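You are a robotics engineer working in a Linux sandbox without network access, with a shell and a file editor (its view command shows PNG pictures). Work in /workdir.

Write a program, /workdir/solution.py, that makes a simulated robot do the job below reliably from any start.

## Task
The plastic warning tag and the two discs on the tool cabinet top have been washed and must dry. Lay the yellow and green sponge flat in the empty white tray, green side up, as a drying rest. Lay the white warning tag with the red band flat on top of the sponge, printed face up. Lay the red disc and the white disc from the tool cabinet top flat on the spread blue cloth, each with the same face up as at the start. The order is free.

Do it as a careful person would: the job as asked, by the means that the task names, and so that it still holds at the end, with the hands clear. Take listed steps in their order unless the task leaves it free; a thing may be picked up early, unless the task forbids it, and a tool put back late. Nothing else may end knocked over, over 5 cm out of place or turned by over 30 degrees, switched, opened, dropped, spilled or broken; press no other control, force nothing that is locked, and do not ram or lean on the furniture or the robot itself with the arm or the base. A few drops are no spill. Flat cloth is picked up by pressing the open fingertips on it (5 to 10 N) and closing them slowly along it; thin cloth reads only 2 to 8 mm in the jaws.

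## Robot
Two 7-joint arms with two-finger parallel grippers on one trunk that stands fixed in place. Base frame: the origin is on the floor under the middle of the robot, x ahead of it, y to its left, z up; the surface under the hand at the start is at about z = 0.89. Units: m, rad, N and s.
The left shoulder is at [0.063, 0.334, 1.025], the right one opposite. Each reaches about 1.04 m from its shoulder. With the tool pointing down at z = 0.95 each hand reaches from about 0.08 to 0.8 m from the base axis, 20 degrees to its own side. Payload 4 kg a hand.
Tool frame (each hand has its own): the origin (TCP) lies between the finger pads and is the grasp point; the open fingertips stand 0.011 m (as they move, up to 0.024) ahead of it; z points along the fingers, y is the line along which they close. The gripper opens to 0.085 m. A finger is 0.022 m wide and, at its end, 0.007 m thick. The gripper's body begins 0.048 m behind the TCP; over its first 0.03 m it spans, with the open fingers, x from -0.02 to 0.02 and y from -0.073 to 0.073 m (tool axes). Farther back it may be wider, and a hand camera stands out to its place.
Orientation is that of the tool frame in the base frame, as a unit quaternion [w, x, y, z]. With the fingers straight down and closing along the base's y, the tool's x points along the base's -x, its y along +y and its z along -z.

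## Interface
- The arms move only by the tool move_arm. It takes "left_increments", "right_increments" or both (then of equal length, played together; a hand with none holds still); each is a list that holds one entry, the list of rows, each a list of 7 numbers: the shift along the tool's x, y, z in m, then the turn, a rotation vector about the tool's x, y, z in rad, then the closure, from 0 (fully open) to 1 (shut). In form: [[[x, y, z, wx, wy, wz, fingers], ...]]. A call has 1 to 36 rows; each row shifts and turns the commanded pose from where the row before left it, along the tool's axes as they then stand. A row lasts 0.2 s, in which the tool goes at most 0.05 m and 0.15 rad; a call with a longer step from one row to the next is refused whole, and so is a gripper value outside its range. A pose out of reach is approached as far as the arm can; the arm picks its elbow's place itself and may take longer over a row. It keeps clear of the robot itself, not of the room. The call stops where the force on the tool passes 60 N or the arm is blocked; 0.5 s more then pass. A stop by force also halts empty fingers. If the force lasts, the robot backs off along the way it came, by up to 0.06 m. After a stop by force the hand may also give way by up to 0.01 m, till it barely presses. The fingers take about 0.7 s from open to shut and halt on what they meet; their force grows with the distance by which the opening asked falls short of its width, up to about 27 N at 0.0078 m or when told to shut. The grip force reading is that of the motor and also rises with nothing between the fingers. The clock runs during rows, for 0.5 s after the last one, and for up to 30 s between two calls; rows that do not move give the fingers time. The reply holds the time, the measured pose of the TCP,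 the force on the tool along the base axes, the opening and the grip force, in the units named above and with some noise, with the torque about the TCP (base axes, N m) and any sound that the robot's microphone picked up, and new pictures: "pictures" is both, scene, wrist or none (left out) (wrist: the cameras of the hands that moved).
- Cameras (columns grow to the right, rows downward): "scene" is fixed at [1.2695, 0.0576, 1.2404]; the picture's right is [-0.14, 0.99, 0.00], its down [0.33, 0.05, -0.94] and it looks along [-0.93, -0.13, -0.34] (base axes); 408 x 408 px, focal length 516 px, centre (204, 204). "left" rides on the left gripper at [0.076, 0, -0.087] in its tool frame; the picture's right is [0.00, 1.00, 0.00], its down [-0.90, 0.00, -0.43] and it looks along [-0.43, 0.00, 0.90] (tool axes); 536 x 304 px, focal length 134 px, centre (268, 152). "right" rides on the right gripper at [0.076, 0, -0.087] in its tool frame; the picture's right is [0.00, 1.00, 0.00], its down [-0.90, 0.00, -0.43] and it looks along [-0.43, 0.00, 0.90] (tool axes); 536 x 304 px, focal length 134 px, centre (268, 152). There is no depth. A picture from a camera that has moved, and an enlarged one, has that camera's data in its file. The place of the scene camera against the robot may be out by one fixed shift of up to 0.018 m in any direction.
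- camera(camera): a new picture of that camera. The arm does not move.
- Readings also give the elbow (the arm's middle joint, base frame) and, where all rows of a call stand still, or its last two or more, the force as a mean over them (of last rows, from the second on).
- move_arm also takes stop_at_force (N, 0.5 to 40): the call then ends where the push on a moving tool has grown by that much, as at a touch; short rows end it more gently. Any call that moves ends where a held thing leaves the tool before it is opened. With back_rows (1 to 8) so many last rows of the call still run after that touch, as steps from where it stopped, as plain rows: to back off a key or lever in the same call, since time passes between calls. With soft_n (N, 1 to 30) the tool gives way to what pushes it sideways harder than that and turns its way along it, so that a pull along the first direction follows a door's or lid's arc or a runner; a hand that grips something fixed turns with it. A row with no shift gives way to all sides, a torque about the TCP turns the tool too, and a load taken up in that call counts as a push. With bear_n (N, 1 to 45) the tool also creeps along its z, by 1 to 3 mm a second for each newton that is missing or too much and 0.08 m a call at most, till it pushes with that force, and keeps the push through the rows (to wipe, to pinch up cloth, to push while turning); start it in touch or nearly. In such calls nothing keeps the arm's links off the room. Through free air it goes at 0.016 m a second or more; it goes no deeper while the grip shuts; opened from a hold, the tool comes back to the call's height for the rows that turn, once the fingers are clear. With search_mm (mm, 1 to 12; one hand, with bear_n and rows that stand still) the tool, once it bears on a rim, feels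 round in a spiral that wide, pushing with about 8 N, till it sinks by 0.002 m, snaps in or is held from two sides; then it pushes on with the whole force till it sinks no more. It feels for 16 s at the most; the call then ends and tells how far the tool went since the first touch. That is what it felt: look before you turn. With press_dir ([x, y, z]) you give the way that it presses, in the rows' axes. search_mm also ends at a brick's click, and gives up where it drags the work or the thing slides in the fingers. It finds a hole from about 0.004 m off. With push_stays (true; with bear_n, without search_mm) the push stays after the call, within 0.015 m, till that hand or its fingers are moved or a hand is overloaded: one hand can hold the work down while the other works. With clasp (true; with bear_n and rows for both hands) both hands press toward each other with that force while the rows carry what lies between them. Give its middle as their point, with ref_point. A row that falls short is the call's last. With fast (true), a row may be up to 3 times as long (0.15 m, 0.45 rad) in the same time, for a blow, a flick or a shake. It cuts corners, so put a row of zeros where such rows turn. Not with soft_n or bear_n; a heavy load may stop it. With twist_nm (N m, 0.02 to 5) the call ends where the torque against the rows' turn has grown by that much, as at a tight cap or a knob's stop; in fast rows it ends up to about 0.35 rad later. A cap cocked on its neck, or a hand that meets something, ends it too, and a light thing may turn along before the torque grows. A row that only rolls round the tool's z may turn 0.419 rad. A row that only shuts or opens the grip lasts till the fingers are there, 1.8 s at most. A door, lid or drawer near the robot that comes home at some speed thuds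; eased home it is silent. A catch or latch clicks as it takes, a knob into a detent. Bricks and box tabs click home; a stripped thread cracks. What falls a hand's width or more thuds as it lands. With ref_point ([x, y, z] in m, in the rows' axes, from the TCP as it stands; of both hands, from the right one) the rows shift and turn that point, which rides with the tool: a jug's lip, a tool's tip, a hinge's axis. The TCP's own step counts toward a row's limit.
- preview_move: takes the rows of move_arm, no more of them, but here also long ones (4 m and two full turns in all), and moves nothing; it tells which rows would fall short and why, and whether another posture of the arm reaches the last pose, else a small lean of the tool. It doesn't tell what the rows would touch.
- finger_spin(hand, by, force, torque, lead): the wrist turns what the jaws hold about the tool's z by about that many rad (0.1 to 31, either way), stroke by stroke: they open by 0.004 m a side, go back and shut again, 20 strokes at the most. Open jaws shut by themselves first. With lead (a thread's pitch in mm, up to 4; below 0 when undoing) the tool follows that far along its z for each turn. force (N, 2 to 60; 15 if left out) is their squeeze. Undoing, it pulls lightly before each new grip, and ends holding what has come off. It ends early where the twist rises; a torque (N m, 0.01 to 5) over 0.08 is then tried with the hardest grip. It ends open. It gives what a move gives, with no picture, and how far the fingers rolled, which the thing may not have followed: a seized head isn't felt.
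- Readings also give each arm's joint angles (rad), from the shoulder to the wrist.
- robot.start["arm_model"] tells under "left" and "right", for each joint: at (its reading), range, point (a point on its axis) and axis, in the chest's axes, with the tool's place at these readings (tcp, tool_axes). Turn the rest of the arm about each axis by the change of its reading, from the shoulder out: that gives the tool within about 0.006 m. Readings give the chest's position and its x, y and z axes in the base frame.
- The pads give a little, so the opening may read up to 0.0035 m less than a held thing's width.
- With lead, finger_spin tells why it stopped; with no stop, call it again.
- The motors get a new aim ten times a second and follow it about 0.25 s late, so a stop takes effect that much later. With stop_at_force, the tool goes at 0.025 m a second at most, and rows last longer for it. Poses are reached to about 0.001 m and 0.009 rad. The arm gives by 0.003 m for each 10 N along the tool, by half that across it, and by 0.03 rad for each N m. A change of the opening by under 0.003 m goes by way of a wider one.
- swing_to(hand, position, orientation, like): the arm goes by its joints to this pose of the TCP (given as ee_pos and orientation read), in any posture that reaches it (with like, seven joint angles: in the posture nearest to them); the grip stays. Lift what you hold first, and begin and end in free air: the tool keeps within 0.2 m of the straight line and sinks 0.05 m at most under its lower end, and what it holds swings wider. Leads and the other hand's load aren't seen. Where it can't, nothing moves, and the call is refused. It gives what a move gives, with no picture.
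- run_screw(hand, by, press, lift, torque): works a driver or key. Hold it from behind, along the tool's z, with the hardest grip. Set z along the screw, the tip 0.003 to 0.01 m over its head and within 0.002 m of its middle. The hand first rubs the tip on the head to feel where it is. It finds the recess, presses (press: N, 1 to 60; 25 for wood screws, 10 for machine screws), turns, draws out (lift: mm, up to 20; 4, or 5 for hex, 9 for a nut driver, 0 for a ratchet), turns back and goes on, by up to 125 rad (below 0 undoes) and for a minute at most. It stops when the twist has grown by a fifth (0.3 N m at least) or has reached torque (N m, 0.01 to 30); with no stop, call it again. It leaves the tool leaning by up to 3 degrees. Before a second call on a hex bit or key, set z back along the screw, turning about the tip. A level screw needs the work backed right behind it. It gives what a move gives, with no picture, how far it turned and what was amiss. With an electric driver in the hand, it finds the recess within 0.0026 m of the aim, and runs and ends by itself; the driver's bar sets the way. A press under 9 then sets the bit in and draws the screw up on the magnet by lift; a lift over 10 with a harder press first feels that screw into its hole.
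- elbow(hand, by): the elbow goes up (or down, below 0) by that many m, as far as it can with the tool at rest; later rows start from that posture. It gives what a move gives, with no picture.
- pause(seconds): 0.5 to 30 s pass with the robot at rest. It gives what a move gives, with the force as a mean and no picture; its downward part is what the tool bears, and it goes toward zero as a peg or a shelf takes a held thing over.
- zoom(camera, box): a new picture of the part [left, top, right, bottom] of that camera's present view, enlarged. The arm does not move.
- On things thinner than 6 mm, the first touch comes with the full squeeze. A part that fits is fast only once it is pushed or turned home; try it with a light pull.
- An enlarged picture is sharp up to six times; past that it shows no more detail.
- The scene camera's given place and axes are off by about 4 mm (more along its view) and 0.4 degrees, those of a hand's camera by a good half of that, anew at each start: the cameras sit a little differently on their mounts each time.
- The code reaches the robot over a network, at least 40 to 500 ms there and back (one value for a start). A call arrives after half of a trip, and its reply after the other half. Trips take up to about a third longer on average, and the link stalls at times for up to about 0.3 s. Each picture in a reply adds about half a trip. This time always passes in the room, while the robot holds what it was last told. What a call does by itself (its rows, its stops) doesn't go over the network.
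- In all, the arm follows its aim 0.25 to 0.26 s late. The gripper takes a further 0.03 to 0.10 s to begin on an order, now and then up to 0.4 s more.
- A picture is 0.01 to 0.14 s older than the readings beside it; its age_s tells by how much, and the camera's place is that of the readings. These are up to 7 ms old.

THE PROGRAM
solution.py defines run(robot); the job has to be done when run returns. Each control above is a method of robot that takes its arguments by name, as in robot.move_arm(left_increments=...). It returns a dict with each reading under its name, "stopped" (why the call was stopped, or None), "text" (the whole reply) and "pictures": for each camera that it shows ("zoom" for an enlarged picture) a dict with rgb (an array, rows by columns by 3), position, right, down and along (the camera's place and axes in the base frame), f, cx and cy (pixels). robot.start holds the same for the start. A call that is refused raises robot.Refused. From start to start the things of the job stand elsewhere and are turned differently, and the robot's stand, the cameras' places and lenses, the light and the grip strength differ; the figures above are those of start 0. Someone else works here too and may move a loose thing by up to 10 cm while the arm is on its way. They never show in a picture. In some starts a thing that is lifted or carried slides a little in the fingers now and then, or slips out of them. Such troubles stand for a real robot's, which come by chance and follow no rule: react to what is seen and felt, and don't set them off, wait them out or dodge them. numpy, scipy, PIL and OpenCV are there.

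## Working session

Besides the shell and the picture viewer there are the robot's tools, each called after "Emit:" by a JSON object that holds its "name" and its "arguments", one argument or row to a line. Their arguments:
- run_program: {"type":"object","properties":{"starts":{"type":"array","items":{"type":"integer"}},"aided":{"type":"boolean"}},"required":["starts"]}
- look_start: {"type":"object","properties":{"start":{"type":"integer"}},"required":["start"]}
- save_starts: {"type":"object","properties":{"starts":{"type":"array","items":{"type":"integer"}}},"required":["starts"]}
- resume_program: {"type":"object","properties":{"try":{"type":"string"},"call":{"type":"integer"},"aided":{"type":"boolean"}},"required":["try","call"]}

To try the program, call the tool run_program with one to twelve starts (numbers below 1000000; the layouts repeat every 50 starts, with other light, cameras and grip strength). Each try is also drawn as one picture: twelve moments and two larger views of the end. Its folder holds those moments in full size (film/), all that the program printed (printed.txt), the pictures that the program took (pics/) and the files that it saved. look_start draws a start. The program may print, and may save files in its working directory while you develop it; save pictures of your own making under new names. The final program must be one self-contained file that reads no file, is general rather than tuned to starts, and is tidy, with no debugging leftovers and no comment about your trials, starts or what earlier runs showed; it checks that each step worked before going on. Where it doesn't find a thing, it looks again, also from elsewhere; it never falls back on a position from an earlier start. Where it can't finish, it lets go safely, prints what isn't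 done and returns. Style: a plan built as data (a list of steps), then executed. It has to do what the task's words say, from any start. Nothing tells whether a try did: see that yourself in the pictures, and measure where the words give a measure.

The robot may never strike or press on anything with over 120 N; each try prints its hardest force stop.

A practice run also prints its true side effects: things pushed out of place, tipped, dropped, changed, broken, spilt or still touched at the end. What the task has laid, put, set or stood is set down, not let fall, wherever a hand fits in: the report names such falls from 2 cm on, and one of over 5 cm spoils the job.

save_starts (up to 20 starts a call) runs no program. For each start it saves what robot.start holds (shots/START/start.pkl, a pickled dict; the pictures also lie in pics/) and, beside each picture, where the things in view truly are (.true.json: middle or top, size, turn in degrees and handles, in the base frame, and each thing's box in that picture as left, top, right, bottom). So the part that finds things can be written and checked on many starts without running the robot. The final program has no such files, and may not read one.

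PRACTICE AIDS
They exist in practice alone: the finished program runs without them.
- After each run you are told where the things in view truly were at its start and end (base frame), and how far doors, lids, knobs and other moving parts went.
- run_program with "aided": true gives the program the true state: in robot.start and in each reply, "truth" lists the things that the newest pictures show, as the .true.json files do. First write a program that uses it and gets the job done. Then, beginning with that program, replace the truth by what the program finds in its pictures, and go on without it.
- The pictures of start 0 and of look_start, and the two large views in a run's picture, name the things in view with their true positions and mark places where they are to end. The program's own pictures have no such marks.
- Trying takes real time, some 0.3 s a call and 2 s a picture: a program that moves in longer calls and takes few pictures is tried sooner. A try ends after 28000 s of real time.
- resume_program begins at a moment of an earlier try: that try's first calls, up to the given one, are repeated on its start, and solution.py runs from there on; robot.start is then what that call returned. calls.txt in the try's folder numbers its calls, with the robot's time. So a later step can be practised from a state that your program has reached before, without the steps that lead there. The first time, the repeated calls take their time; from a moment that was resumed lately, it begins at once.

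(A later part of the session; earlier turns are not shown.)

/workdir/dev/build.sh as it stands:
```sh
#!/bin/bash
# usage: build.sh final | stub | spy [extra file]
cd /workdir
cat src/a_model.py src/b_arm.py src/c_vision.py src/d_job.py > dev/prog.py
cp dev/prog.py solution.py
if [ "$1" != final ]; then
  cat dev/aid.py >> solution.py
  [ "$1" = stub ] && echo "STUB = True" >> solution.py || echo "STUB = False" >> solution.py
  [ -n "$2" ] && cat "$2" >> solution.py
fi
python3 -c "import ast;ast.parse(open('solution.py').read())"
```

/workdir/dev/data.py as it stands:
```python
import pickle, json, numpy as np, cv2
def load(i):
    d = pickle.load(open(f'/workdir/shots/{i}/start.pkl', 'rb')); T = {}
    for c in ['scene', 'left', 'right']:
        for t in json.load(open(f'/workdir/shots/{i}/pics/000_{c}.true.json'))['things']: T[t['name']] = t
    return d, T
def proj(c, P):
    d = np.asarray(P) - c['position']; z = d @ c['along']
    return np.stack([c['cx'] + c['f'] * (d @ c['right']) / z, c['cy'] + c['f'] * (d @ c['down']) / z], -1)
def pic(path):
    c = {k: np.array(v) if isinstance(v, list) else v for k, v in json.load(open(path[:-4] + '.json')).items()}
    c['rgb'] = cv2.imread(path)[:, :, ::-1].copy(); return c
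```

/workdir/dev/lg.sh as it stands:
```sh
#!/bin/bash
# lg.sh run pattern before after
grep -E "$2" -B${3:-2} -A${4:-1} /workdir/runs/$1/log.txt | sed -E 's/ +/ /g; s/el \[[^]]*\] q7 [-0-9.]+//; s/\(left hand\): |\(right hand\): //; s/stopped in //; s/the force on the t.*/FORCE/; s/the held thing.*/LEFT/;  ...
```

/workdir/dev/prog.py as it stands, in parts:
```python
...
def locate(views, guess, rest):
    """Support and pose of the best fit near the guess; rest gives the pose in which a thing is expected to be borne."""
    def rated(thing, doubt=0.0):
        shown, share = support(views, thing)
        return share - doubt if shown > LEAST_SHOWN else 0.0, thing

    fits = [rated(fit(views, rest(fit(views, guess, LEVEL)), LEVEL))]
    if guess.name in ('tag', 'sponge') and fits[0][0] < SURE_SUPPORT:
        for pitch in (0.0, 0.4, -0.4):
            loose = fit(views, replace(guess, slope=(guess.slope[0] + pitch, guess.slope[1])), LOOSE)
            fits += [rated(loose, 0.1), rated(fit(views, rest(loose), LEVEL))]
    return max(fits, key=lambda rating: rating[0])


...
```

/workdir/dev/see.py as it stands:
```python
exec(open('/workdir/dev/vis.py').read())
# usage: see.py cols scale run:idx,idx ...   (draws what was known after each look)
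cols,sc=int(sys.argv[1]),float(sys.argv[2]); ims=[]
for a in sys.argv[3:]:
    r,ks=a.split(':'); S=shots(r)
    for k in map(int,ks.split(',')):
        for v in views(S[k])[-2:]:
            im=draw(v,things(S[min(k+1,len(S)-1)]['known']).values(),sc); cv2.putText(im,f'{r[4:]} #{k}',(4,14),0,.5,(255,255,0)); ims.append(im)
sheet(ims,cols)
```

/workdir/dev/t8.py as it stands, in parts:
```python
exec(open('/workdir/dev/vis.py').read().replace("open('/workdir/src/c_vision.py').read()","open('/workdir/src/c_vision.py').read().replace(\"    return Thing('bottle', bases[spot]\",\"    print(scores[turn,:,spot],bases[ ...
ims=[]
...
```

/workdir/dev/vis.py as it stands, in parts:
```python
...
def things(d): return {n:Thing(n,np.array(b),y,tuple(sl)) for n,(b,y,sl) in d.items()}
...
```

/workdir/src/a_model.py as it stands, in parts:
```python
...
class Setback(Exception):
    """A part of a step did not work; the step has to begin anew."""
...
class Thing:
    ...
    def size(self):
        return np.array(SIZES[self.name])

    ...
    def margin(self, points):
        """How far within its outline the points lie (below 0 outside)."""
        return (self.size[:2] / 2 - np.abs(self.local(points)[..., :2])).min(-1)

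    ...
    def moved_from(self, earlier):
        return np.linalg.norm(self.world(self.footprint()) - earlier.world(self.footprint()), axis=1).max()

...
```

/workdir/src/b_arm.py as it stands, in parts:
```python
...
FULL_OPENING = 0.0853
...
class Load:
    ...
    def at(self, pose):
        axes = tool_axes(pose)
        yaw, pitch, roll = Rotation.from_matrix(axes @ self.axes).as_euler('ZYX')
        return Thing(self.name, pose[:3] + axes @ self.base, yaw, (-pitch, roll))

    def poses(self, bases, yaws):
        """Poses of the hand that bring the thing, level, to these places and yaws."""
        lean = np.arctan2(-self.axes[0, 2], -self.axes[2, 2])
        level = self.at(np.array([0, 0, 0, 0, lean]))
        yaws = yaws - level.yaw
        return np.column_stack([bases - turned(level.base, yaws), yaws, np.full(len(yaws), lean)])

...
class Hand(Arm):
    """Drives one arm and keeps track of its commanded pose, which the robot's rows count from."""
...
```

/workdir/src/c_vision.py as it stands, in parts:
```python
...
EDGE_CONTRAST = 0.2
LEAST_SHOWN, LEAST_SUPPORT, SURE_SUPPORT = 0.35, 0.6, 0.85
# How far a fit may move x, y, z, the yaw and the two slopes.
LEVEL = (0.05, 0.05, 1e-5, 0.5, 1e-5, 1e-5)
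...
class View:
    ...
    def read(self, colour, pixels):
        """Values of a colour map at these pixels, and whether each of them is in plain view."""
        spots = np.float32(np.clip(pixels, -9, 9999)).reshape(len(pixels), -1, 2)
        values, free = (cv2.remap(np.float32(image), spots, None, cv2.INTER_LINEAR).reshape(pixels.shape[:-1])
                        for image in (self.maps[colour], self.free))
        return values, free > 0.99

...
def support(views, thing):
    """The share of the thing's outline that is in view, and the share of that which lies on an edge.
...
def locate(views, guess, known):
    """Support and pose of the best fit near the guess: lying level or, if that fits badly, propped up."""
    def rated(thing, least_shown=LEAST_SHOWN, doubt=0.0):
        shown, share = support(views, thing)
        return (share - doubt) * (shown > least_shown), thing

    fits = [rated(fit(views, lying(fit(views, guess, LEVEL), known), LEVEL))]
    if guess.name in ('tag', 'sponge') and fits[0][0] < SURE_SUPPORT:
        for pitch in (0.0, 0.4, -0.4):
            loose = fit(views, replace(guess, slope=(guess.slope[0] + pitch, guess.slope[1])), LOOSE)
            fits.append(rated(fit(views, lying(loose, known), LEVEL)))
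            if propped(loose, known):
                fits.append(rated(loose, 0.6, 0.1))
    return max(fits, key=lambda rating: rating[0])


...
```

View /workdir/pics/o.png

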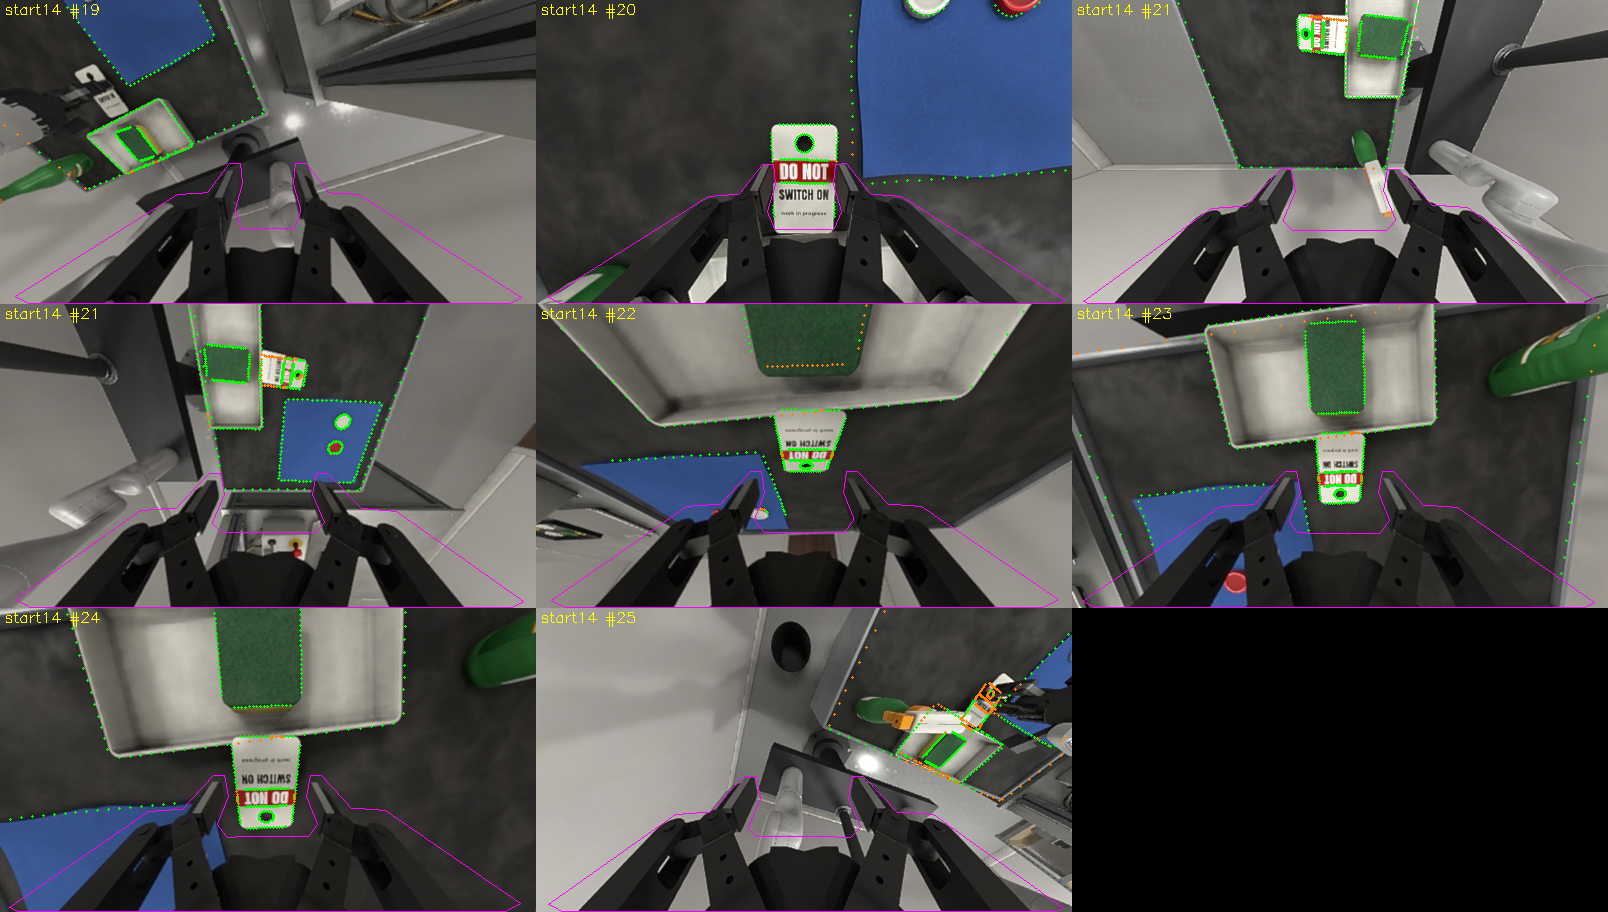

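```bash
cd /workdir && cat > dev/sub.py <<'EOF'
def sub(path, pairs):
    s = open(path).read()
    for a, b in pairs:
        assert s.count(a) == 1, (path, a, s.count(a))
        s = s.replace(a, b)
    open(path, 'w').write(s)
EOF
python3 - <<'EOF'
exec(open('dev/sub.py').read())
sub('src/c_vision.py', [
("LEAST_SHOWN, LEAST_SUPPORT, SURE_SUPPORT = 0.35, 0.6, 0.85\n", "LEAST_SHOWN, WELL_SHOWN = 0.35, 0.6\nLEAST_SUPPORT, SURE_SUPPORT = 0.6, 0.85\n"),
("""    def rated(thing, least_shown=LEAST_SHOWN, doubt=0.0):
        shown, share = support(views, thing)
        return (share - doubt) * (shown > least_shown), thing
""", """    def rated(thing, doubt=0.0):
        shown, share = support(views, thing)
        expected = thing.name in known and thing.moved_from(known[thing.name]) < 0.02
        return (share - doubt) * (shown > (LEAST_SHOWN if expected or thing.size[0] > 0.2 else WELL_SHOWN)), thing
"""),
("rated(loose, 0.6, 0.1)", "rated(loose, 0.1)"),
])
EOF
python3 dev/replay.py '012_start14'; python3 dev/replay.py '011_*'
```

```text
012_start14 35 20s #3spo[-8  4  0]-0t0/0 #6tag[8 6 0]0t0/0 #6spo[7 6 0]0t0/0 #12unseen-spo #13unseen-spo #14unseen-spo #15Hspo[  6 -13   3]4t31/0 #19unseen-tag #21tag[ -1  -7 -16]1t0/16 #25unseen-tag #26Htag[ 8 -4 -4]0t2/2 #27Htag[ 7 -3 -4]0t2/1
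011_start0 27 19s #8whi[ 0  3 -4]-0t0/13 #9whi[-1  1 -4]-0t0/13 #10whi[-1  1 -4]-0t0/13 #11Hwhi[-1  2 -2]-0t0/20 #12Hwhi[-1  4  0]-0t0/20
011_start10 26 13s #11unseen-spo #25spo[-10  -2  -1]1t0/0
011_start14 29 13s #11unseen-spo
011_start16 20 13s #13unseen-spo
011_start29 20 16s
011_start32 28 17s #19whi[-8  6  0]-0t0/0 #20whi[-8  6  0]-0t0/0 #21unseen-spo #23whi[-8  6  0]-0t0/0 #25tra[3 8 0]0t0/0 #27whi[-8  6  0]-0t0/0
011_start39 18 5s #11unseen-spo
011_start8 36 18s #28unseen-spo
```

```bash
cd /workdir && cat > dev/drops.py <<'EOF'

# ---- development only: lets things go at awkward places to exercise the recovery
RANGES = {'red disc': [(-.012, .012), (.012, .033)], 'white disc': [(-.018, .015)], 'sponge': [(-.035, 0.), (0., .04)], 'tag': [(-.04, 0.), (0., .05)]}
DROPS = {}
_play = Hand.play
def play(self, poses, opening=None, **options):
    job = self.robot.job
    if not DROPS:
        rng = np.random.default_rng(int(abs(self.robot.start['left_ee_pos'][0]) * 1e4 + abs(self.robot.start['right_ee_pos'][1]) * 1e6))
        DROPS.update({n: [rng.uniform(*r) for r in rs] for n, rs in RANGES.items()})
    if self.load and DROPS[self.load.name] and not options and len(poses) > 3:
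        area = job.things['cloth' if self.load.name.endswith('disc') else 'tray']; want = DROPS[self.load.name][0]
        m = lambda p: area.margin(self.load.at(p).base)
        last = self.pose
        if m(last) < want:
            for k, p in enumerate(poses):
                if m(p) > want:
                    cut = last + (p - last) * (want - m(last)) / (m(p) - m(last))
                    DROPS[self.load.name].pop(0)
                    _play(self, [*poses[:k], cut, cut, cut], opening)
                    _play(self, [cut] * 3, min(self.opening + .024, FULL_OPENING))
                    raise Setback(f'FORCED DROP of the {self.load.name} at margin {want:.3f}')
                last = p
    return _play(self, poses, opening, **options)
Hand.play = play
EOF
dev/build.sh spy dev/drops.py && python3 dev/offplan.py 0 29 32 5
```

```text
 0 | red r  -7   0 c0.8 r2 z16 L33 | whi r -14   0 c1.1 r1 z16 L21 | spo r   0   0 c0.1 r12 z15 L19 a-90 | tag (inf>2.7)SLIDE l -20  24 c1.6 r12 z15 L39 12.7s
29 | red r   0   0 c0.5 r1 z16 L22 | whi r -20   0 c1.5 r1 z16 L20 | spo (inf>2.5)SLIDE l -18   0 c1.4 r22 z15 L51 a-90 | tag l -17   0 c0.3 r12 z15 L40 4.9s
32 | red l   0   0 c0.6 r1 z16 L28 | whi l   0   0 c0.6 r1 z16 L16 | spo r -25   0 c1.3 r12 z15 L32 a-90 | tag r -20   0 c1.8 r12 z15 L41 3.8s
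 5 | red r -14   0 c1.0 r1 z16 L23 | whi l -20   0 c1.5 r1 z16 L19 | spo l   0   0 c0.3 r12 z15 L39 a90 | tag l -17  12 c0.7 r12 z15 L51 2.5s
```

Emit:
{"name": "run_program", "arguments": {
  "starts": [2,3,5,7],
  "aided": true
}}

```text
start 2: the program ran to its end; ended at 707 s after 327 calls; force stops 0; side effects: disc red tipped; picture: runs/013_start2/film.png
truly, at the start (base frame, m): sponge middle [0.511, 0.233, 0.906]; white stock tray top [0.378, -0.074, 0.893], turned -90.0 degrees; warning tag middle [0.614, 0.28, 0.891], turned 16.0 degrees; red disc middle [0.623, 0.113, 0.892], turned 173.0 degrees; microfibre cloth middle [0.624, -0.168, 0.893]; white disc middle [0.708, 0.084, 0.892], turned -22.0 degrees; spray bottle trigger middle [0.369, 0.319, 1.07], turned to -0.0 degrees (shut 0.0, open 20.0); spray bottle middle [0.38, 0.29, 1.002], turned -70.0 degrees; stock tray middle [0.378, -0.074, 0.905], turned -90.0 degrees; top tool cabinet drawer middle [0.653, 0.02, 0.776], slid to 0.0 (shut 0.0, open 0.415)
truly, at the end (base frame, m): sponge middle [0.375, -0.074, 0.91]; white stock tray top [0.372, -0.078, 0.893], turned -90.0 degrees; warning tag middle [0.374, -0.085, 0.927], turned 95.0 degrees; red disc middle [0.61, -0.156, 0.898], turned 11.0 degrees; microfibre cloth middle [0.624, -0.158, 0.893]; white disc middle [0.692, -0.16, 0.898], turned -53.0 degrees; spray bottle trigger middle [0.369, 0.319, 1.07], turned to -0.0 degrees (shut 0.0, open 20.0); spray bottle middle [0.38, 0.29, 1.002], turned -70.0 degrees; stock tray middle [0.372, -0.078, 0.905], turned -90.0 degrees
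truly, parts that move: spray bottle trigger turns from 0 (shut) to 20 (open) degrees: -0 at the start, -0 to -0 on the way, -0 at the end; top tool cabinet drawer slides from 0 (shut) to 415 (open) mm: 0 at the start, 0 to 0 on the way, 0 at the end; emergency stop button slides from 0 (shut) to 8 (open) mm: 0 at the start, 0 to 0 on the way, 0 at the end; main switch turns from 0 (shut) to 90 (open) degrees: 90 at the start, 90 to 90 on the way, 90 at the end
setback: FORCED DROP of the red disc at margin 0.006
setback: FORCED DROP of the red disc at margin 0.017
setback: the right hand stopped in row 4 (right hand): the held thing left the tool; the commanded pose is now the measured one
setback: FORCED DROP of the white disc at margin -0.002
setback: the white disc is not where it was
setback: the white disc is not where it was
setback: FORCED DROP of the sponge at margin -0.020
setback: FORCED DROP of the sponge at margin 0.003
setback: the tag was not lifted
setback: FORCED DROP of the tag at margin -0.017
setback: FORCED DROP of the tag at margin 0.038
setback: the white disc is not where it was
setback: the white disc is not where it was
setback: the white disc is not where it was
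done: the red disc flat on the cloth
done: the white disc flat on the cloth
done: the sponge flat in the tray, green side up
done: the tag flat on the sponge, printed face up

start 3: the program ran to its end; ended at 538 s after 299 calls; force stops 0; side effects: sponge doesn't lie flat; picture: runs/013_start3/film.png
truly, at the start (base frame, m): sponge middle [0.571, 0.084, 0.906]; white stock tray top [0.41, -0.03, 0.893], turned 90.0 degrees; warning tag middle [0.654, 0.209, 0.891], turned -13.0 degrees; red disc middle [0.582, -0.039, 0.892], turned 113.0 degrees; microfibre cloth middle [0.623, -0.218, 0.893]; white disc middle [0.712, 0.006, 0.892], turned 161.0 degrees; spray bottle trigger middle [0.37, 0.269, 1.07], turned to -0.0 degrees (shut 0.0, open 20.0); spray bottle middle [0.38, 0.24, 1.002], turned -70.0 degrees; stock tray middle [0.41, -0.03, 0.905], turned 90.0 degrees
truly, at the end (base frame, m): sponge middle [0.491, -0.038, 0.93]; white stock tray top [0.407, -0.03, 0.893], turned 90.0 degrees; warning tag middle [0.654, 0.209, 0.891], turned -13.0 degrees; red disc middle [0.656, -0.173, 0.898], turned 110.0 degrees; microfibre cloth middle [0.625, -0.211, 0.893]; white disc middle [0.662, -0.245, 0.898], turned 144.0 degrees; spray bottle trigger middle [0.37, 0.269, 1.07], turned to -0.0 degrees (shut 0.0, open 20.0); spray bottle middle [0.38, 0.24, 1.002], turned -70.0 degrees; stock tray middle [0.407, -0.03, 0.905], turned 90.0 degrees
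truly, parts that move: spray bottle trigger turns from 0 (shut) to 20 (open) degrees: -0 at the start, -0 to -0 on the way, -0 at the end; top tool cabinet drawer slides from 0 (shut) to 415 (open) mm: 0 at the start, 0 to 0 on the way, 0 at the end; second tool cabinet drawer slides from 0 (shut) to 415 (open) mm: 0 at the start, 0 to 0 on the way, 0 at the end; emergency stop button slides from 0 (shut) to 8 (open) mm: 0 at the start, 0 to 0 on the way, 0 at the end; main switch turns from 0 (shut) to 90 (open) degrees: 90 at the start, 90 to 90 on the way, 90 at the end
setback: FORCED DROP of the red disc at margin 0.006
setback: FORCED DROP of the red disc at margin 0.018
setback: FORCED DROP of the white disc at margin 0.012
setback: FORCED DROP of the sponge at margin -0.030
setback: FORCED DROP of the sponge at margin 0.001
setback: no good grasp on the sponge
setback: no good grasp on the sponge
setback: no good grasp on the sponge
setback: no good grasp on the sponge
setback: no good grasp on the sponge
setback: no good grasp on the sponge
setback: no good grasp on the sponge
setback: no good grasp on the sponge
done: the red disc flat on the cloth
done: the white disc flat on the cloth
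NOT done: the sponge flat in the tray, green side up
NOT done: the tag flat on the sponge, printed face up

start 5: the program ran to its end; ended at 518 s after 255 calls; force stops 0; side effects: none; picture: runs/013_start5/film.png
truly, at the start (base frame, m): sponge middle [0.588, 0.244, 0.906]; white stock tray top [0.41, 0.02, 0.893], turned 90.0 degrees; warning tag middle [0.73, 0.287, 0.891], turned 22.0 degrees; red disc middle [0.68, 0.061, 0.892], turned 36.0 degrees; microfibre cloth middle [0.623, -0.168, 0.893]; white disc middle [0.752, 0.071, 0.892], turned -34.0 degrees; spray bottle trigger middle [0.37, 0.319, 1.07], turned to -0.0 degrees (shut 0.0, open 20.0); spray bottle middle [0.38, 0.29, 1.002], turned -70.0 degrees; stock tray middle [0.41, 0.02, 0.905], turned 90.0 degrees
truly, at the end (base frame, m): sponge middle [0.414, 0.029, 0.91]; white stock tray top [0.41, 0.02, 0.893], turned 90.0 degrees; warning tag middle [0.413, 0.028, 0.927], turned 87.0 degrees; red disc middle [0.663, -0.165, 0.898], turned 25.0 degrees; microfibre cloth middle [0.629, -0.164, 0.893]; white disc middle [0.669, -0.095, 0.898], turned -20.0 degrees; spray bottle trigger middle [0.37, 0.319, 1.07], turned to -0.0 degrees (shut 0.0, open 20.0); spray bottle middle [0.38, 0.29, 1.002], turned -70.0 degrees; stock tray middle [0.41, 0.02, 0.905], turned 90.0 degrees
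truly, parts that move: spray bottle trigger turns from 0 (shut) to 20 (open) degrees: -0 at the start, -0 to -0 on the way, -0 at the end; top tool cabinet drawer slides from 0 (shut) to 415 (open) mm: 0 at the start, 0 to 0 on the way, 0 at the end; second tool cabinet drawer slides from 0 (shut) to 415 (open) mm: 0 at the start, 0 to 0 on the way, 0 at the end
setback: FORCED DROP of the red disc at margin 0.007
setback: FORCED DROP of the red disc at margin 0.022
setback: the white disc is not where it was
setback: FORCED DROP of the white disc at margin 0.015
setback: FORCED DROP of the sponge at margin -0.003
setback: FORCED DROP of the sponge at margin 0.024
setback: FORCED DROP of the tag at margin -0.030
setback: FORCED DROP of the tag at margin 0.019
done: the red disc flat on the cloth
done: the white disc flat on the cloth
done: the sponge flat in the tray, green side up
done: the tag flat on the sponge, printed face up

start 7: the program ran to its end; ended at 543 s after 255 calls; force stops 0; side effects: none; picture: runs/013_start7/film.png
truly, at the start (base frame, m): sponge middle [0.607, 0.236, 0.906]; white stock tray top [0.39, -0.092, 0.893], turned -89.0 degrees; warning tag middle [0.731, 0.176, 0.891], turned -8.0 degrees; red disc middle [0.536, -0.083, 0.892], turned 35.0 degrees; microfibre cloth middle [0.624, -0.268, 0.893]; white disc middle [0.6, -0.07, 0.892], turned -86.0 degrees; spray bottle trigger middle [0.369, 0.219, 1.07], turned to -0.0 degrees (shut 0.0, open 20.0); spray bottle middle [0.38, 0.19, 1.002], turned -70.0 degrees; stock tray middle [0.39, -0.092, 0.905], turned -89.0 degrees
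truly, at the end (base frame, m): sponge middle [0.353, -0.085, 0.91]; white stock tray top [0.371, -0.091, 0.893], turned -89.0 degrees; warning tag middle [0.39, -0.084, 0.927], turned 91.0 degrees; red disc middle [0.625, -0.26, 0.898], turned 37.0 degrees; microfibre cloth middle [0.618, -0.264, 0.893]; white disc middle [0.647, -0.185, 0.898], turned -77.0 degrees; spray bottle trigger middle [0.369, 0.219, 1.07], turned to -0.0 degrees (shut 0.0, open 20.0); spray bottle middle [0.38, 0.19, 1.002], turned -70.0 degrees; stock tray middle [0.371, -0.091, 0.905], turned -89.0 degrees; top tool cabinet drawer middle [0.653, -0.08, 0.776], slid to 0.0 (shut 0.0, open 0.415)
truly, parts that move: spray bottle trigger turns from 0 (shut) to 20 (open) degrees: -0 at the start, -0 to -0 on the way, -0 at the end; top tool cabinet drawer slides from 0 (shut) to 415 (open) mm: 0 at the start, 0 to 0 on the way, 0 at the end; second tool cabinet drawer slides from 0 (shut) to 415 (open) mm: 0 at the start, 0 to 0 on the way, 0 at the end; third tool cabinet drawer slides from 0 (shut) to 415 (open) mm: 0 at the start, 0 to 0 on the way, 0 at the end
setback: FORCED DROP of the red disc at margin -0.007
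setback: FORCED DROP of the red disc at margin 0.026
setback: FORCED DROP of the white disc at margin 0.005
setback: the right hand stopped in row 5 (right hand): the held thing left the tool; the commanded pose is now the measured one
setback: FORCED DROP of the sponge at margin -0.009
setback: FORCED DROP of the sponge at margin 0.030
setback: the left hand stopped in row 1 (left hand): the held thing left the tool; the commanded pose is now the measured one
setback: FORCED DROP of the tag at margin -0.016
setback: FORCED DROP of the tag at margin 0.032
done: the red disc flat on the cloth
done: the white disc flat on the cloth
done: the sponge flat in the tray, green side up
done: the tag flat on the sponge, printed face up
```

```bash
cd /workdir && dev/lg.sh 013_start2 'look#' 0 0 | grep -v '^--' | sed -n 1,32p | cut -c1-200; dev/lg.sh 013_start2 '>>>' 0 0 | head -0; sed -n 25,95p runs/013_start2/log.txt | grep -v look# | sed -E 's/ +/ /g; s/el \[[^]]*\] q7 [-0-9.]+//; s/\[ /[/g; s/ t= ?[0-9.]+//; s/roll -?[0-9]+ //; s/stopped in //; s/the force on the t.*/FORCE/' | cut -c1-150
```

```text
 8 look#0 x2 2.5s cab[0.539 0.021 0.89 ]90 clo[0 0 0]-0 red[-3 1 0]-0 spo[-2 1 0]-0 tag[-3 1 0]0 tra[-1 1 0]0 whi[-2 0 0]-0
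 12 look#1 x4 4.0s cab[0.539 0.021 0.89 ]90 clo[0 0 0]-0 red[-3 1 0]-0 spo[-2 1 0]-0 tag[-3 1 0]0 tra[-1 1 0]0 whi[-2 0 0]-0
 16 look#2 x6 4.4s bot[4 -6 0]2 cab[0.539 0.021 0.89 ]90 clo[0 0 0]-0 red[-3 1 0]-0 spo[-2 1 0]-0 tag[-3 1 0]0 tra[-1 1 0]0 whi[-2 0 0]-0
 19 look#3 x1 0.2s red[0 0 0]-0 spo[-2 1 0]-1 tag[0 2 0]0 whi[1 0 0]-0
 21 look#4 x1 0.2s red[0 0 0]-0 spo[-2 1 0]-1 whi[1 0 0]-0
 35 look#5 x2 1.6s cab[0.539 0.021 0.89 ]90 clo[0 0 0]-0 red[-1 1 -1]-0 spo[-2 1 0]-1 tag[0 2 0]0 tra[-1 1 0]0 whi[1 0 0]-0
 38 look#6 x1 0.2s clo[0 0 0]-0 red[0 -1 -1]-0 whi[1 1 0]-0
 40 look#7 x1 0.1s red[0 -1 -1]-0 whi[1 1 0]-0
 54 look#8 x2 1.7s cab[0.539 0.021 0.89 ]90 clo[1 -1 0]-1 red[-2 9 -1]-0 spo[-2 1 0]-1 tag[0 2 0]0 tra[-1 1 0]0 whi[1 1 0]-0
 57 look#9 x1 0.2s clo[1 -1 0]-1 red[0 -1 -1]-0 whi[1 1 0]-0
 59 look#10 x1 0.1s clo[0 -2 0]-1 red[0 -1 -1]-0
 67 look#11 x1 0.2s clo[-2 -2 0]-3 red[0 -5 -7]-0/[0. -0.]t19
 77 look#12 x2 1.6s cab[0.539 0.021 0.89 ]90 clo[-2 -2 0]-3 red[0 0 -1]-0/[0. -0.]t180 spo[-2 1 0]-1 tag[0 2 0]0 tra[-1 1 0]0 whi[1 1 0]-0
 80 look#13 x1 0.2s clo[-2 -2 0]-3 whi[-1 0 0]-0
 82 look#14 x1 0.1s whi[-1 0 0]-0
 96 look#15 x2 1.5s cab[0.539 0.021 0.89 ]90 clo[-2 -2 0]-3 red[0 0 -1]-0/[0. -0.]t180 spo[-2 1 0]-1 tag[0 2 0]0 tra[-1 1 0]0 whi[1 0 -6]-0/[0. -0.]t14
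 99 look#16 x1 0.3s clo[-2 -2 0]-3 red[0 0 -1]-0/[0. -0.]t180 whi[0 -3 -6]-0/[-0. -0.]t14
101 look#17 x1 0.3s 
107 look#18 x2 1.5s cab[0.539 0.021 0.89 ]90 clo[-2 -2 0]-3 red[0 0 -1]-0/[0. -0.]t180 spo[-2 1 0]-1 tag[0 2 0]0 tra[-1 1 0]0 whi[0 -3 -6]-0/[-0. -0.]t14
110 look#19 x1 0.3s clo[-2 -2 0]-3 red[0 0 -1]-0/[0. -0.]t180 whi[0 -2 -6]-0/[-0. -0.]t14
112 look#20 x1 0.2s 
118 look#21 x2 1.6s cab[0.539 0.021 0.89 ]90 clo[-2 -2 0]-3 red[0 0 -1]-0/[0. -0.]t180 spo[-2 1 0]-1 tag[0 2 0]0 tra[-1 1 0]0 whi[0 -2 -6]-0/[-0. -0.]t14
121 look#22 x1 0.1s spo[-1 1 0]-0
123 look#23 x1 0.1s spo[-1 0 0]-0
130 look#24 x1 0.2s spo[1 1 -2]0 tra[1 1 0]0
139 look#25 x2 2.4s cab[0.539 0.021 0.89 ]90 clo[-2 -2 0]-3 red[0 0 -1]-0/[0. -0.]t180 spo[2 -2 -20]3 tag[0 2 0]0 tra[1 1 0]0 whi[0 -2 -6]-0/[-0. -0.]t14
142 look#26 x1 0.4s clo[-3 0 0]2 red[1 -3 -1]-0/[-0. 0.]t180 spo[-3 0 2]1/[-17. 1.]t0
144 look#27 x1 0.6s clo[-3 0 0]1 red[1 -2 -1]-0/[-0. 0.]t180 spo[-3 -1 1]1/[-16. -0.]t0 tra[1 1 0]0
146 look#28 x1 0.5s clo[-3 0 0]2 red[1 -3 -1]-0/[-0. 0.]t180 spo[-4 -1 2]0/[-17. 1.]t0 tra[1 0 0]0
159 look#29 x2 1.3s cab[0.539 0.021 0.89 ]90 clo[-3 0 0]2 red[1 -3 -1]-0/[-0. 0.]t180 spo[-11 -1 4]-1/[-40. -2.]t0 tag[0 2 0]0 tra[4 0 0]0 whi[0 -2 -6]-0/[-0. -0.]t14
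162 look#30 x1 0.2s spo[-9 -2 1]-0/[-32. -0.]t0 tra[0 -1 0]0
164 look#31 x1 0.2s spo[-8 -1 2]-0/[-32. 0.]t0 tra[0 0 0]0
 28 travel<carry r n=11 [0.624 -0.041 0.931 4.428 -0.235] e [0 1 1 -2 8] F [-0.2 -0.5 -0.1] w 0.0399 g 32.2  
 29 travel<carry r n= 3 [0.624 -0.041 0.93 4.428 -0.235] e [0 1 1 -2 8] F [0. 0.1 -0.2] w 0.0539 g 0.1  
>>> setback: FORCED DROP of the red disc at margin 0.006
 30 let_go<recover r n= 3 [0.624 -0.041 0.93 4.428 -0.235] e [0 0 0 0 0] F [0. 0.1 -0. ] w 0.078 g 0.0  
 31 let_go<recover r n= 4 [0.625 -0.042 0.99 4.428 -0.235] e [0 -1 0 0 0] F [0.7 0.6 -0.5] w 0.078 g 0.1  
 32 travel<survey l n=17 [0.5 0.15 1.19 1.565 0. ] e [0 0 0 -6 0] F [0.3 0.5 -0.5] w 0.0853 g 0.0  
 33 travel<survey r n= 9 [0.499 -0.151 1.189 4.715 -0.006] e [-1 -1 -1 3 -6] F [0.6 0.8 0.4] w 0.0846 g 0.0  
 36 travel<park l n=17 [0.328 0.379 1.191 3.808 0.001] e [-2 -1 1 3 1] F [-0.6 -1. 0.3] w 0.0853 g 0.1  
 37 travel<approach r n= 9 [0.623 -0.042 0.972 4.714 0. ] e [0 0 -1 2 0] F [-0.4 -0.2 0.4] w 0.0599 g 0.0  
 39 approach r n=12 [0.623 -0.045 0.927 4.705 0. ] e [-1 -1 -1 -5 0] F [0.6 0.8 0.1] w 0.0599 g 0.1  
 41 pick r n= 1 [0.624 -0.044 0.927 4.705 0. ] e [0 0 0 -5 0] F [0.4 0.7 -0.4] w 0.0599 g 0.1  
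 42 feel_down<pick r n=22 [0.625 -0.044 0.913 4.705 0. ] e [1 0 7 -5 0] F [-0.4 0.5 2.2] w 0.0599 g 0.1  row 17 (right hand): FORCE
 43 pick r n= 2 [0.625 -0.044 0.912 4.705 -0. ] e [1 0 1 -5 0] F [0.7 -1. 3.8] w 0.0599 g 0.1  
 44 pick r n= 3 [0.624 -0.044 0.916 4.712 0.001] e [0 0 1 2 1] F [0.4 0.8 3.2] w 0.0394 g 35.7  
 45 pick r n= 3 [0.624 -0.044 0.916 4.712 0.001] e [0 0 1 2 1] F [-0. 0.1 2.4] w 0.0394 g 36.1  
 46 pick r n= 4 [0.624 -0.044 0.931 4.712 0.001] e [0 0 1 2 1] F [0.2 0.2 0.6] w 0.0394 g 36.1  
 47 travel<carry r n= 3 [0.624 -0.054 0.93 4.712 0.001] e [0 1 0 5 1] F [-0.2 -0.3 -0. ] w 0.0394 g 35.7  
 48 travel<carry r n= 3 [0.624 -0.054 0.929 4.712 0.001] e [0 1 0 5 1] F [0.2 0.3 -0.2] w 0.0541 g 0.0  
>>> setback: FORCED DROP of the red disc at margin 0.017
 49 let_go<recover r n= 3 [0.624 -0.054 0.929 4.712 0.001] e [0 0 0 0 0] F [0.3 -0.2 -0.3] w 0.078 g 0.1  
 50 let_go<recover r n= 4 [0.625 -0.055 0.99 4.712 0.001] e [1 -1 0 0 0] F [0.3 0. -0.2] w 0.078 g 0.2  
 51 travel<survey l n=17 [0.5 0.15 1.19 1.574 -0.001] e [0 0 0 3 -1] F [0.6 -0.4 -0.9] w 0.0853 g 0.0  
 52 travel<survey r n= 9 [0.501 -0.149 1.191 4.712 -0.001] e [1 1 1 0 -1] F [-0.2 0.5 0.4] w 0.0851 g 0.0  
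 55 travel<park l n=17 [0.332 0.38 1.19 3.8 -0.003] e [2 0 0 -5 -3] F [-1.2 -0.9 -1. ] w 0.0853 g 0.0  
 56 travel<approach r n= 9 [0.625 -0.046 0.973 4.711 0.001] e [1 -2 0 1 1] F [0.3 0.3 0.5] w 0.0598 g 0.1  
 58 approach r n=12 [0.627 -0.053 0.928 4.701 0.003] e [1 1 0 -8 3] F [1. 0.4 0.1] w 0.0598 g 0.0  
 60 pick r n= 1 [0.626 -0.055 0.929 4.71 0.001] e [0 0 1 1 1] F [-0.1 0.5 -0.5] w 0.0598 g 0.1  
 61 feel_down<pick r n=23 [0.626 -0.055 0.913 4.71 0.003] e [0 -1 7 1 3] F [0.7 0. 1.4] w 0.0598 g 0.7  row 19 (right hand): FORCE
 62 pick r n= 2 [0.626 -0.055 0.913 4.71 0.001] e [0 -1 1 1 1] F [-0.1 -0.3 4.3] w 0.0598 g 0.2  
 63 pick r n= 3 [0.626 -0.055 0.917 4.711 -0.001] e [0 -1 1 2 -1] F [0.6 0.4 2.5] w 0.0387 g 25.1  
 64 pick r n= 3 [0.626 -0.055 0.917 4.711 -0.003] e [0 0 1 2 -3] F [-0.1 0.2 3.4] w 0.0383 g 35.9  
 65 pick r n= 4 [0.625 -0.055 0.93 4.712 -0.003] e [-1 0 0 4 -3] F [0.3 0.6 0.3] w 0.0383 g 35.9  
 66 travel<carry r n= 8 [0.622 -0.17 0.928 4.687 -0. ] e [0 -1 -1 2 3] F [0.2 -0.3 -0.2] w 0.0383 g 35.6  
 68 carry r n= 3 [0.622 -0.17 0.928 4.687 -0.007] e [0 0 0 0 -7] F [0. -0. 0.1] w 0.0383 g 36.3  
 69 put r n= 2 [0.619 -0.164 0.928 4.667 -0.007] e [0 1 0 -1 -4] F [0.1 0.1 -0.7] w 0.0383 g 35.6  
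 70 put r n= 1 [0.619 -0.164 0.925 4.667 -0.007] e [1 0 0 -1 -4] F [-0.3 0.6 0.1] w 0.0383 g 36.8  
 71 feel_down<put r n=15 [0.619 -0.164 0.922 4.667 -0.007] e [0 1 12 -1 -4] F [0.1 0.2 -0.4] w 0.0278 g 0.1  row 4 (right hand): the held thing left t
>>> setback: the right hand row 4 (right hand): the held thing left the tool; the commanded pose is now the measured one
 72 let_go<recover r n= 3 [0.619 -0.164 0.923 4.667 -0.007] e [0 0 1 0 0] F [-0.2 0. 0. ] w 0.0536 g 0.0  
 73 let_go<recover r n= 4 [0.619 -0.164 0.992 4.667 -0.008] e [0 0 2 0 -2] F [0.9 1. 0.2] w 0.0536 g 0.1  
 74 travel<survey l n=17 [0.5 0.15 1.19 1.565 0.003] e [0 0 0 -6 3] F [0.2 -0.5 -0.8] w 0.0853 g 0.1  
 75 travel<survey r n= 8 [0.5 -0.15 1.193 4.71 -0. ] e [0 0 3 -3 0] F [0.3 -0.5 -0.4] w 0.0853 g 0.1  
 78 travel<park r n=21 [0.331 -0.38 1.19 2.039 0.001] e [1 0 0 8 1] F [-0.3 -0.9 -0.7] w 0.0853 g 0.0  
 79 travel<approach l n=10 [0.709 0.084 0.972 1.831 -0.245] e [0 0 0 2 0] F [-0.5 0.4 -0.1] w 0.0602 g 0.0  
 81 approach l n=12 [0.707 0.083 0.926 1.831 -0.245] e [0 0 0 3 0] F [0.4 0.2 0.6] w 0.0602 g 0.1  
 83 pick l n= 1 [0.707 0.082 0.926 1.831 -0.245] e [0 -1 0 3 0] F [0.2 0.3 -0.3] w 0.0602 g 0.1  
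 84 feel_down<pick l n=22 [0.708 0.082 0.911 1.831 -0.245] e [0 -1 7 3 0] F [1.5 -0.8 1.4] w 0.0602 g 0.2  row 18 (left hand): FORCE
 85 pick l n= 2 [0.707 0.081 0.911 1.831 -0.245] e [0 -1 1 3 0] F [0.4 0.7 2.1] w 0.0602 g 0.1  
 86 pick l n= 3 [0.707 0.081 0.915 1.828 -0.246] e [0 -2 2 0 -1] F [0.7 -1. 3.3] w 0.0397 g 31.7  
 87 pick l n= 3 [0.707 0.081 0.915 1.828 -0.246] e [0 -2 2 0 -1] F [1.3 -0.6 3.4] w 0.0397 g 31.5  
 88 pick l n= 4 [0.707 0.082 0.928 1.831 -0.243] e [0 -2 0 3 1] F [-0.3 0.3 0.2] w 0.0397 g 31.1  
 89 travel<carry l n=11 [0.651 -0.041 0.93 1.798 -0.248] e [0 -1 0 -2 -3] F [-0.1 0.2 0.1] w 0.0397 g 31.9  
 90 travel<carry l n= 3 [0.651 -0.041 0.93 1.798 -0.248] e [0 -1 0 -2 -3] F [0.2 -0. -0.2] w 0.0539 g 0.1  
>>> setback: FORCED DROP of the white disc at margin -0.002
 91 let_go<recover l n= 3 [0.651 -0.041 0.93 1.798 -0.248] e [0 0 0 0 0] F [-0.2 -0.1 0.1] w 0.0779 g 0.1  
 92 let_go<recover l n= 4 [0.651 -0.041 0.989 1.798 -0.248] e [0 1 -1 0 0] F [-0.9 -0.4 -0.4] w 0.0779 g 0.1  
 93 travel<survey l n=11 [0.5 0.151 1.19 1.574 -0.001] e [0 1 0 3 -1] F [-0.1 0.5 -0.3] w 0.0848 g 0.1  
 94 travel<survey r n=21 [0.502 -0.151 1.189 4.704 0.004] e [2 -1 -1 -8 4] F [0.4 -0.7 -0.2] w 0.0853 g 0.1  
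 97 travel<park l n=17 [0.331 0.379 1.191 3.797 0.001] e [1 -2 1 -1 1] F [-0.3 -1.3 -0.4] w 0.0848 g 0.0  
 98 travel<approach r n=10 [0.653 -0.036 0.969 4.71 0. ] e [0 0 0 -1 0] F [0.6 0.1 1. ] w 0.0603 g 0.0  
```

```bash
cd /workdir && python3 dev/see.py 3 1.0 013_start2:10,11,16,17 013_start3:19,20,21,22; dev/lg.sh 013_start3 'look#|>>>' 0 0 | grep -v '^--' | sed -n 20,34p | sed -E 's/cab\[[^]]*\][0-9-]+ //; s/(red|whi|clo)\[[^]]*\][-0-9]+ ?//g' | cut -c1-200
```

```text
 93 look#16 x1 0.3s spo[1 -1 0]-0 tag[0 -2 0]-0 
 95 look#17 x1 0.2s 
103 look#18 x1 0.1s 
106 look#19 x1 0.1s 
114 look#20 x1 1.5s 
117 look#21 x1 0.5s spo[1 0 0]-0 tag[3 1 0]-0
119 look#22 x1 0.3s spo[1 0 0]-0 tag[2 1 0]-0
126 look#23 x1 0.1s spo[0 -2 -2]0
>>> setback: FORCED DROP of the sponge at margin -0.030
135 look#24 x2 2.0s spo[-8 -2 9]-0/[-26. -1.]t0 tag[2 1 0]-0 tra[0 -2 0]0 
138 look#25 x1 0.8s spo[-8 -2 3]-0/[-22. -3.]t0 tag[2 1 0]-0 tra[0 -2 0]0 
140 look#26 x1 0.4s spo[-8 -2 3]-0/[-22. -2.]t0
>>> setback: FORCED DROP of the sponge at margin 0.001
153 look#27 x2 1.4s spo[-9 -1 9]-0/[-37. -2.]t0 tag[2 1 0]-0 tra[3 -2 0]0 
156 look#28 x1 0.4s spo[-3 0 4]-3/[-16. 1.]t0 tra[3 -2 0]0
```

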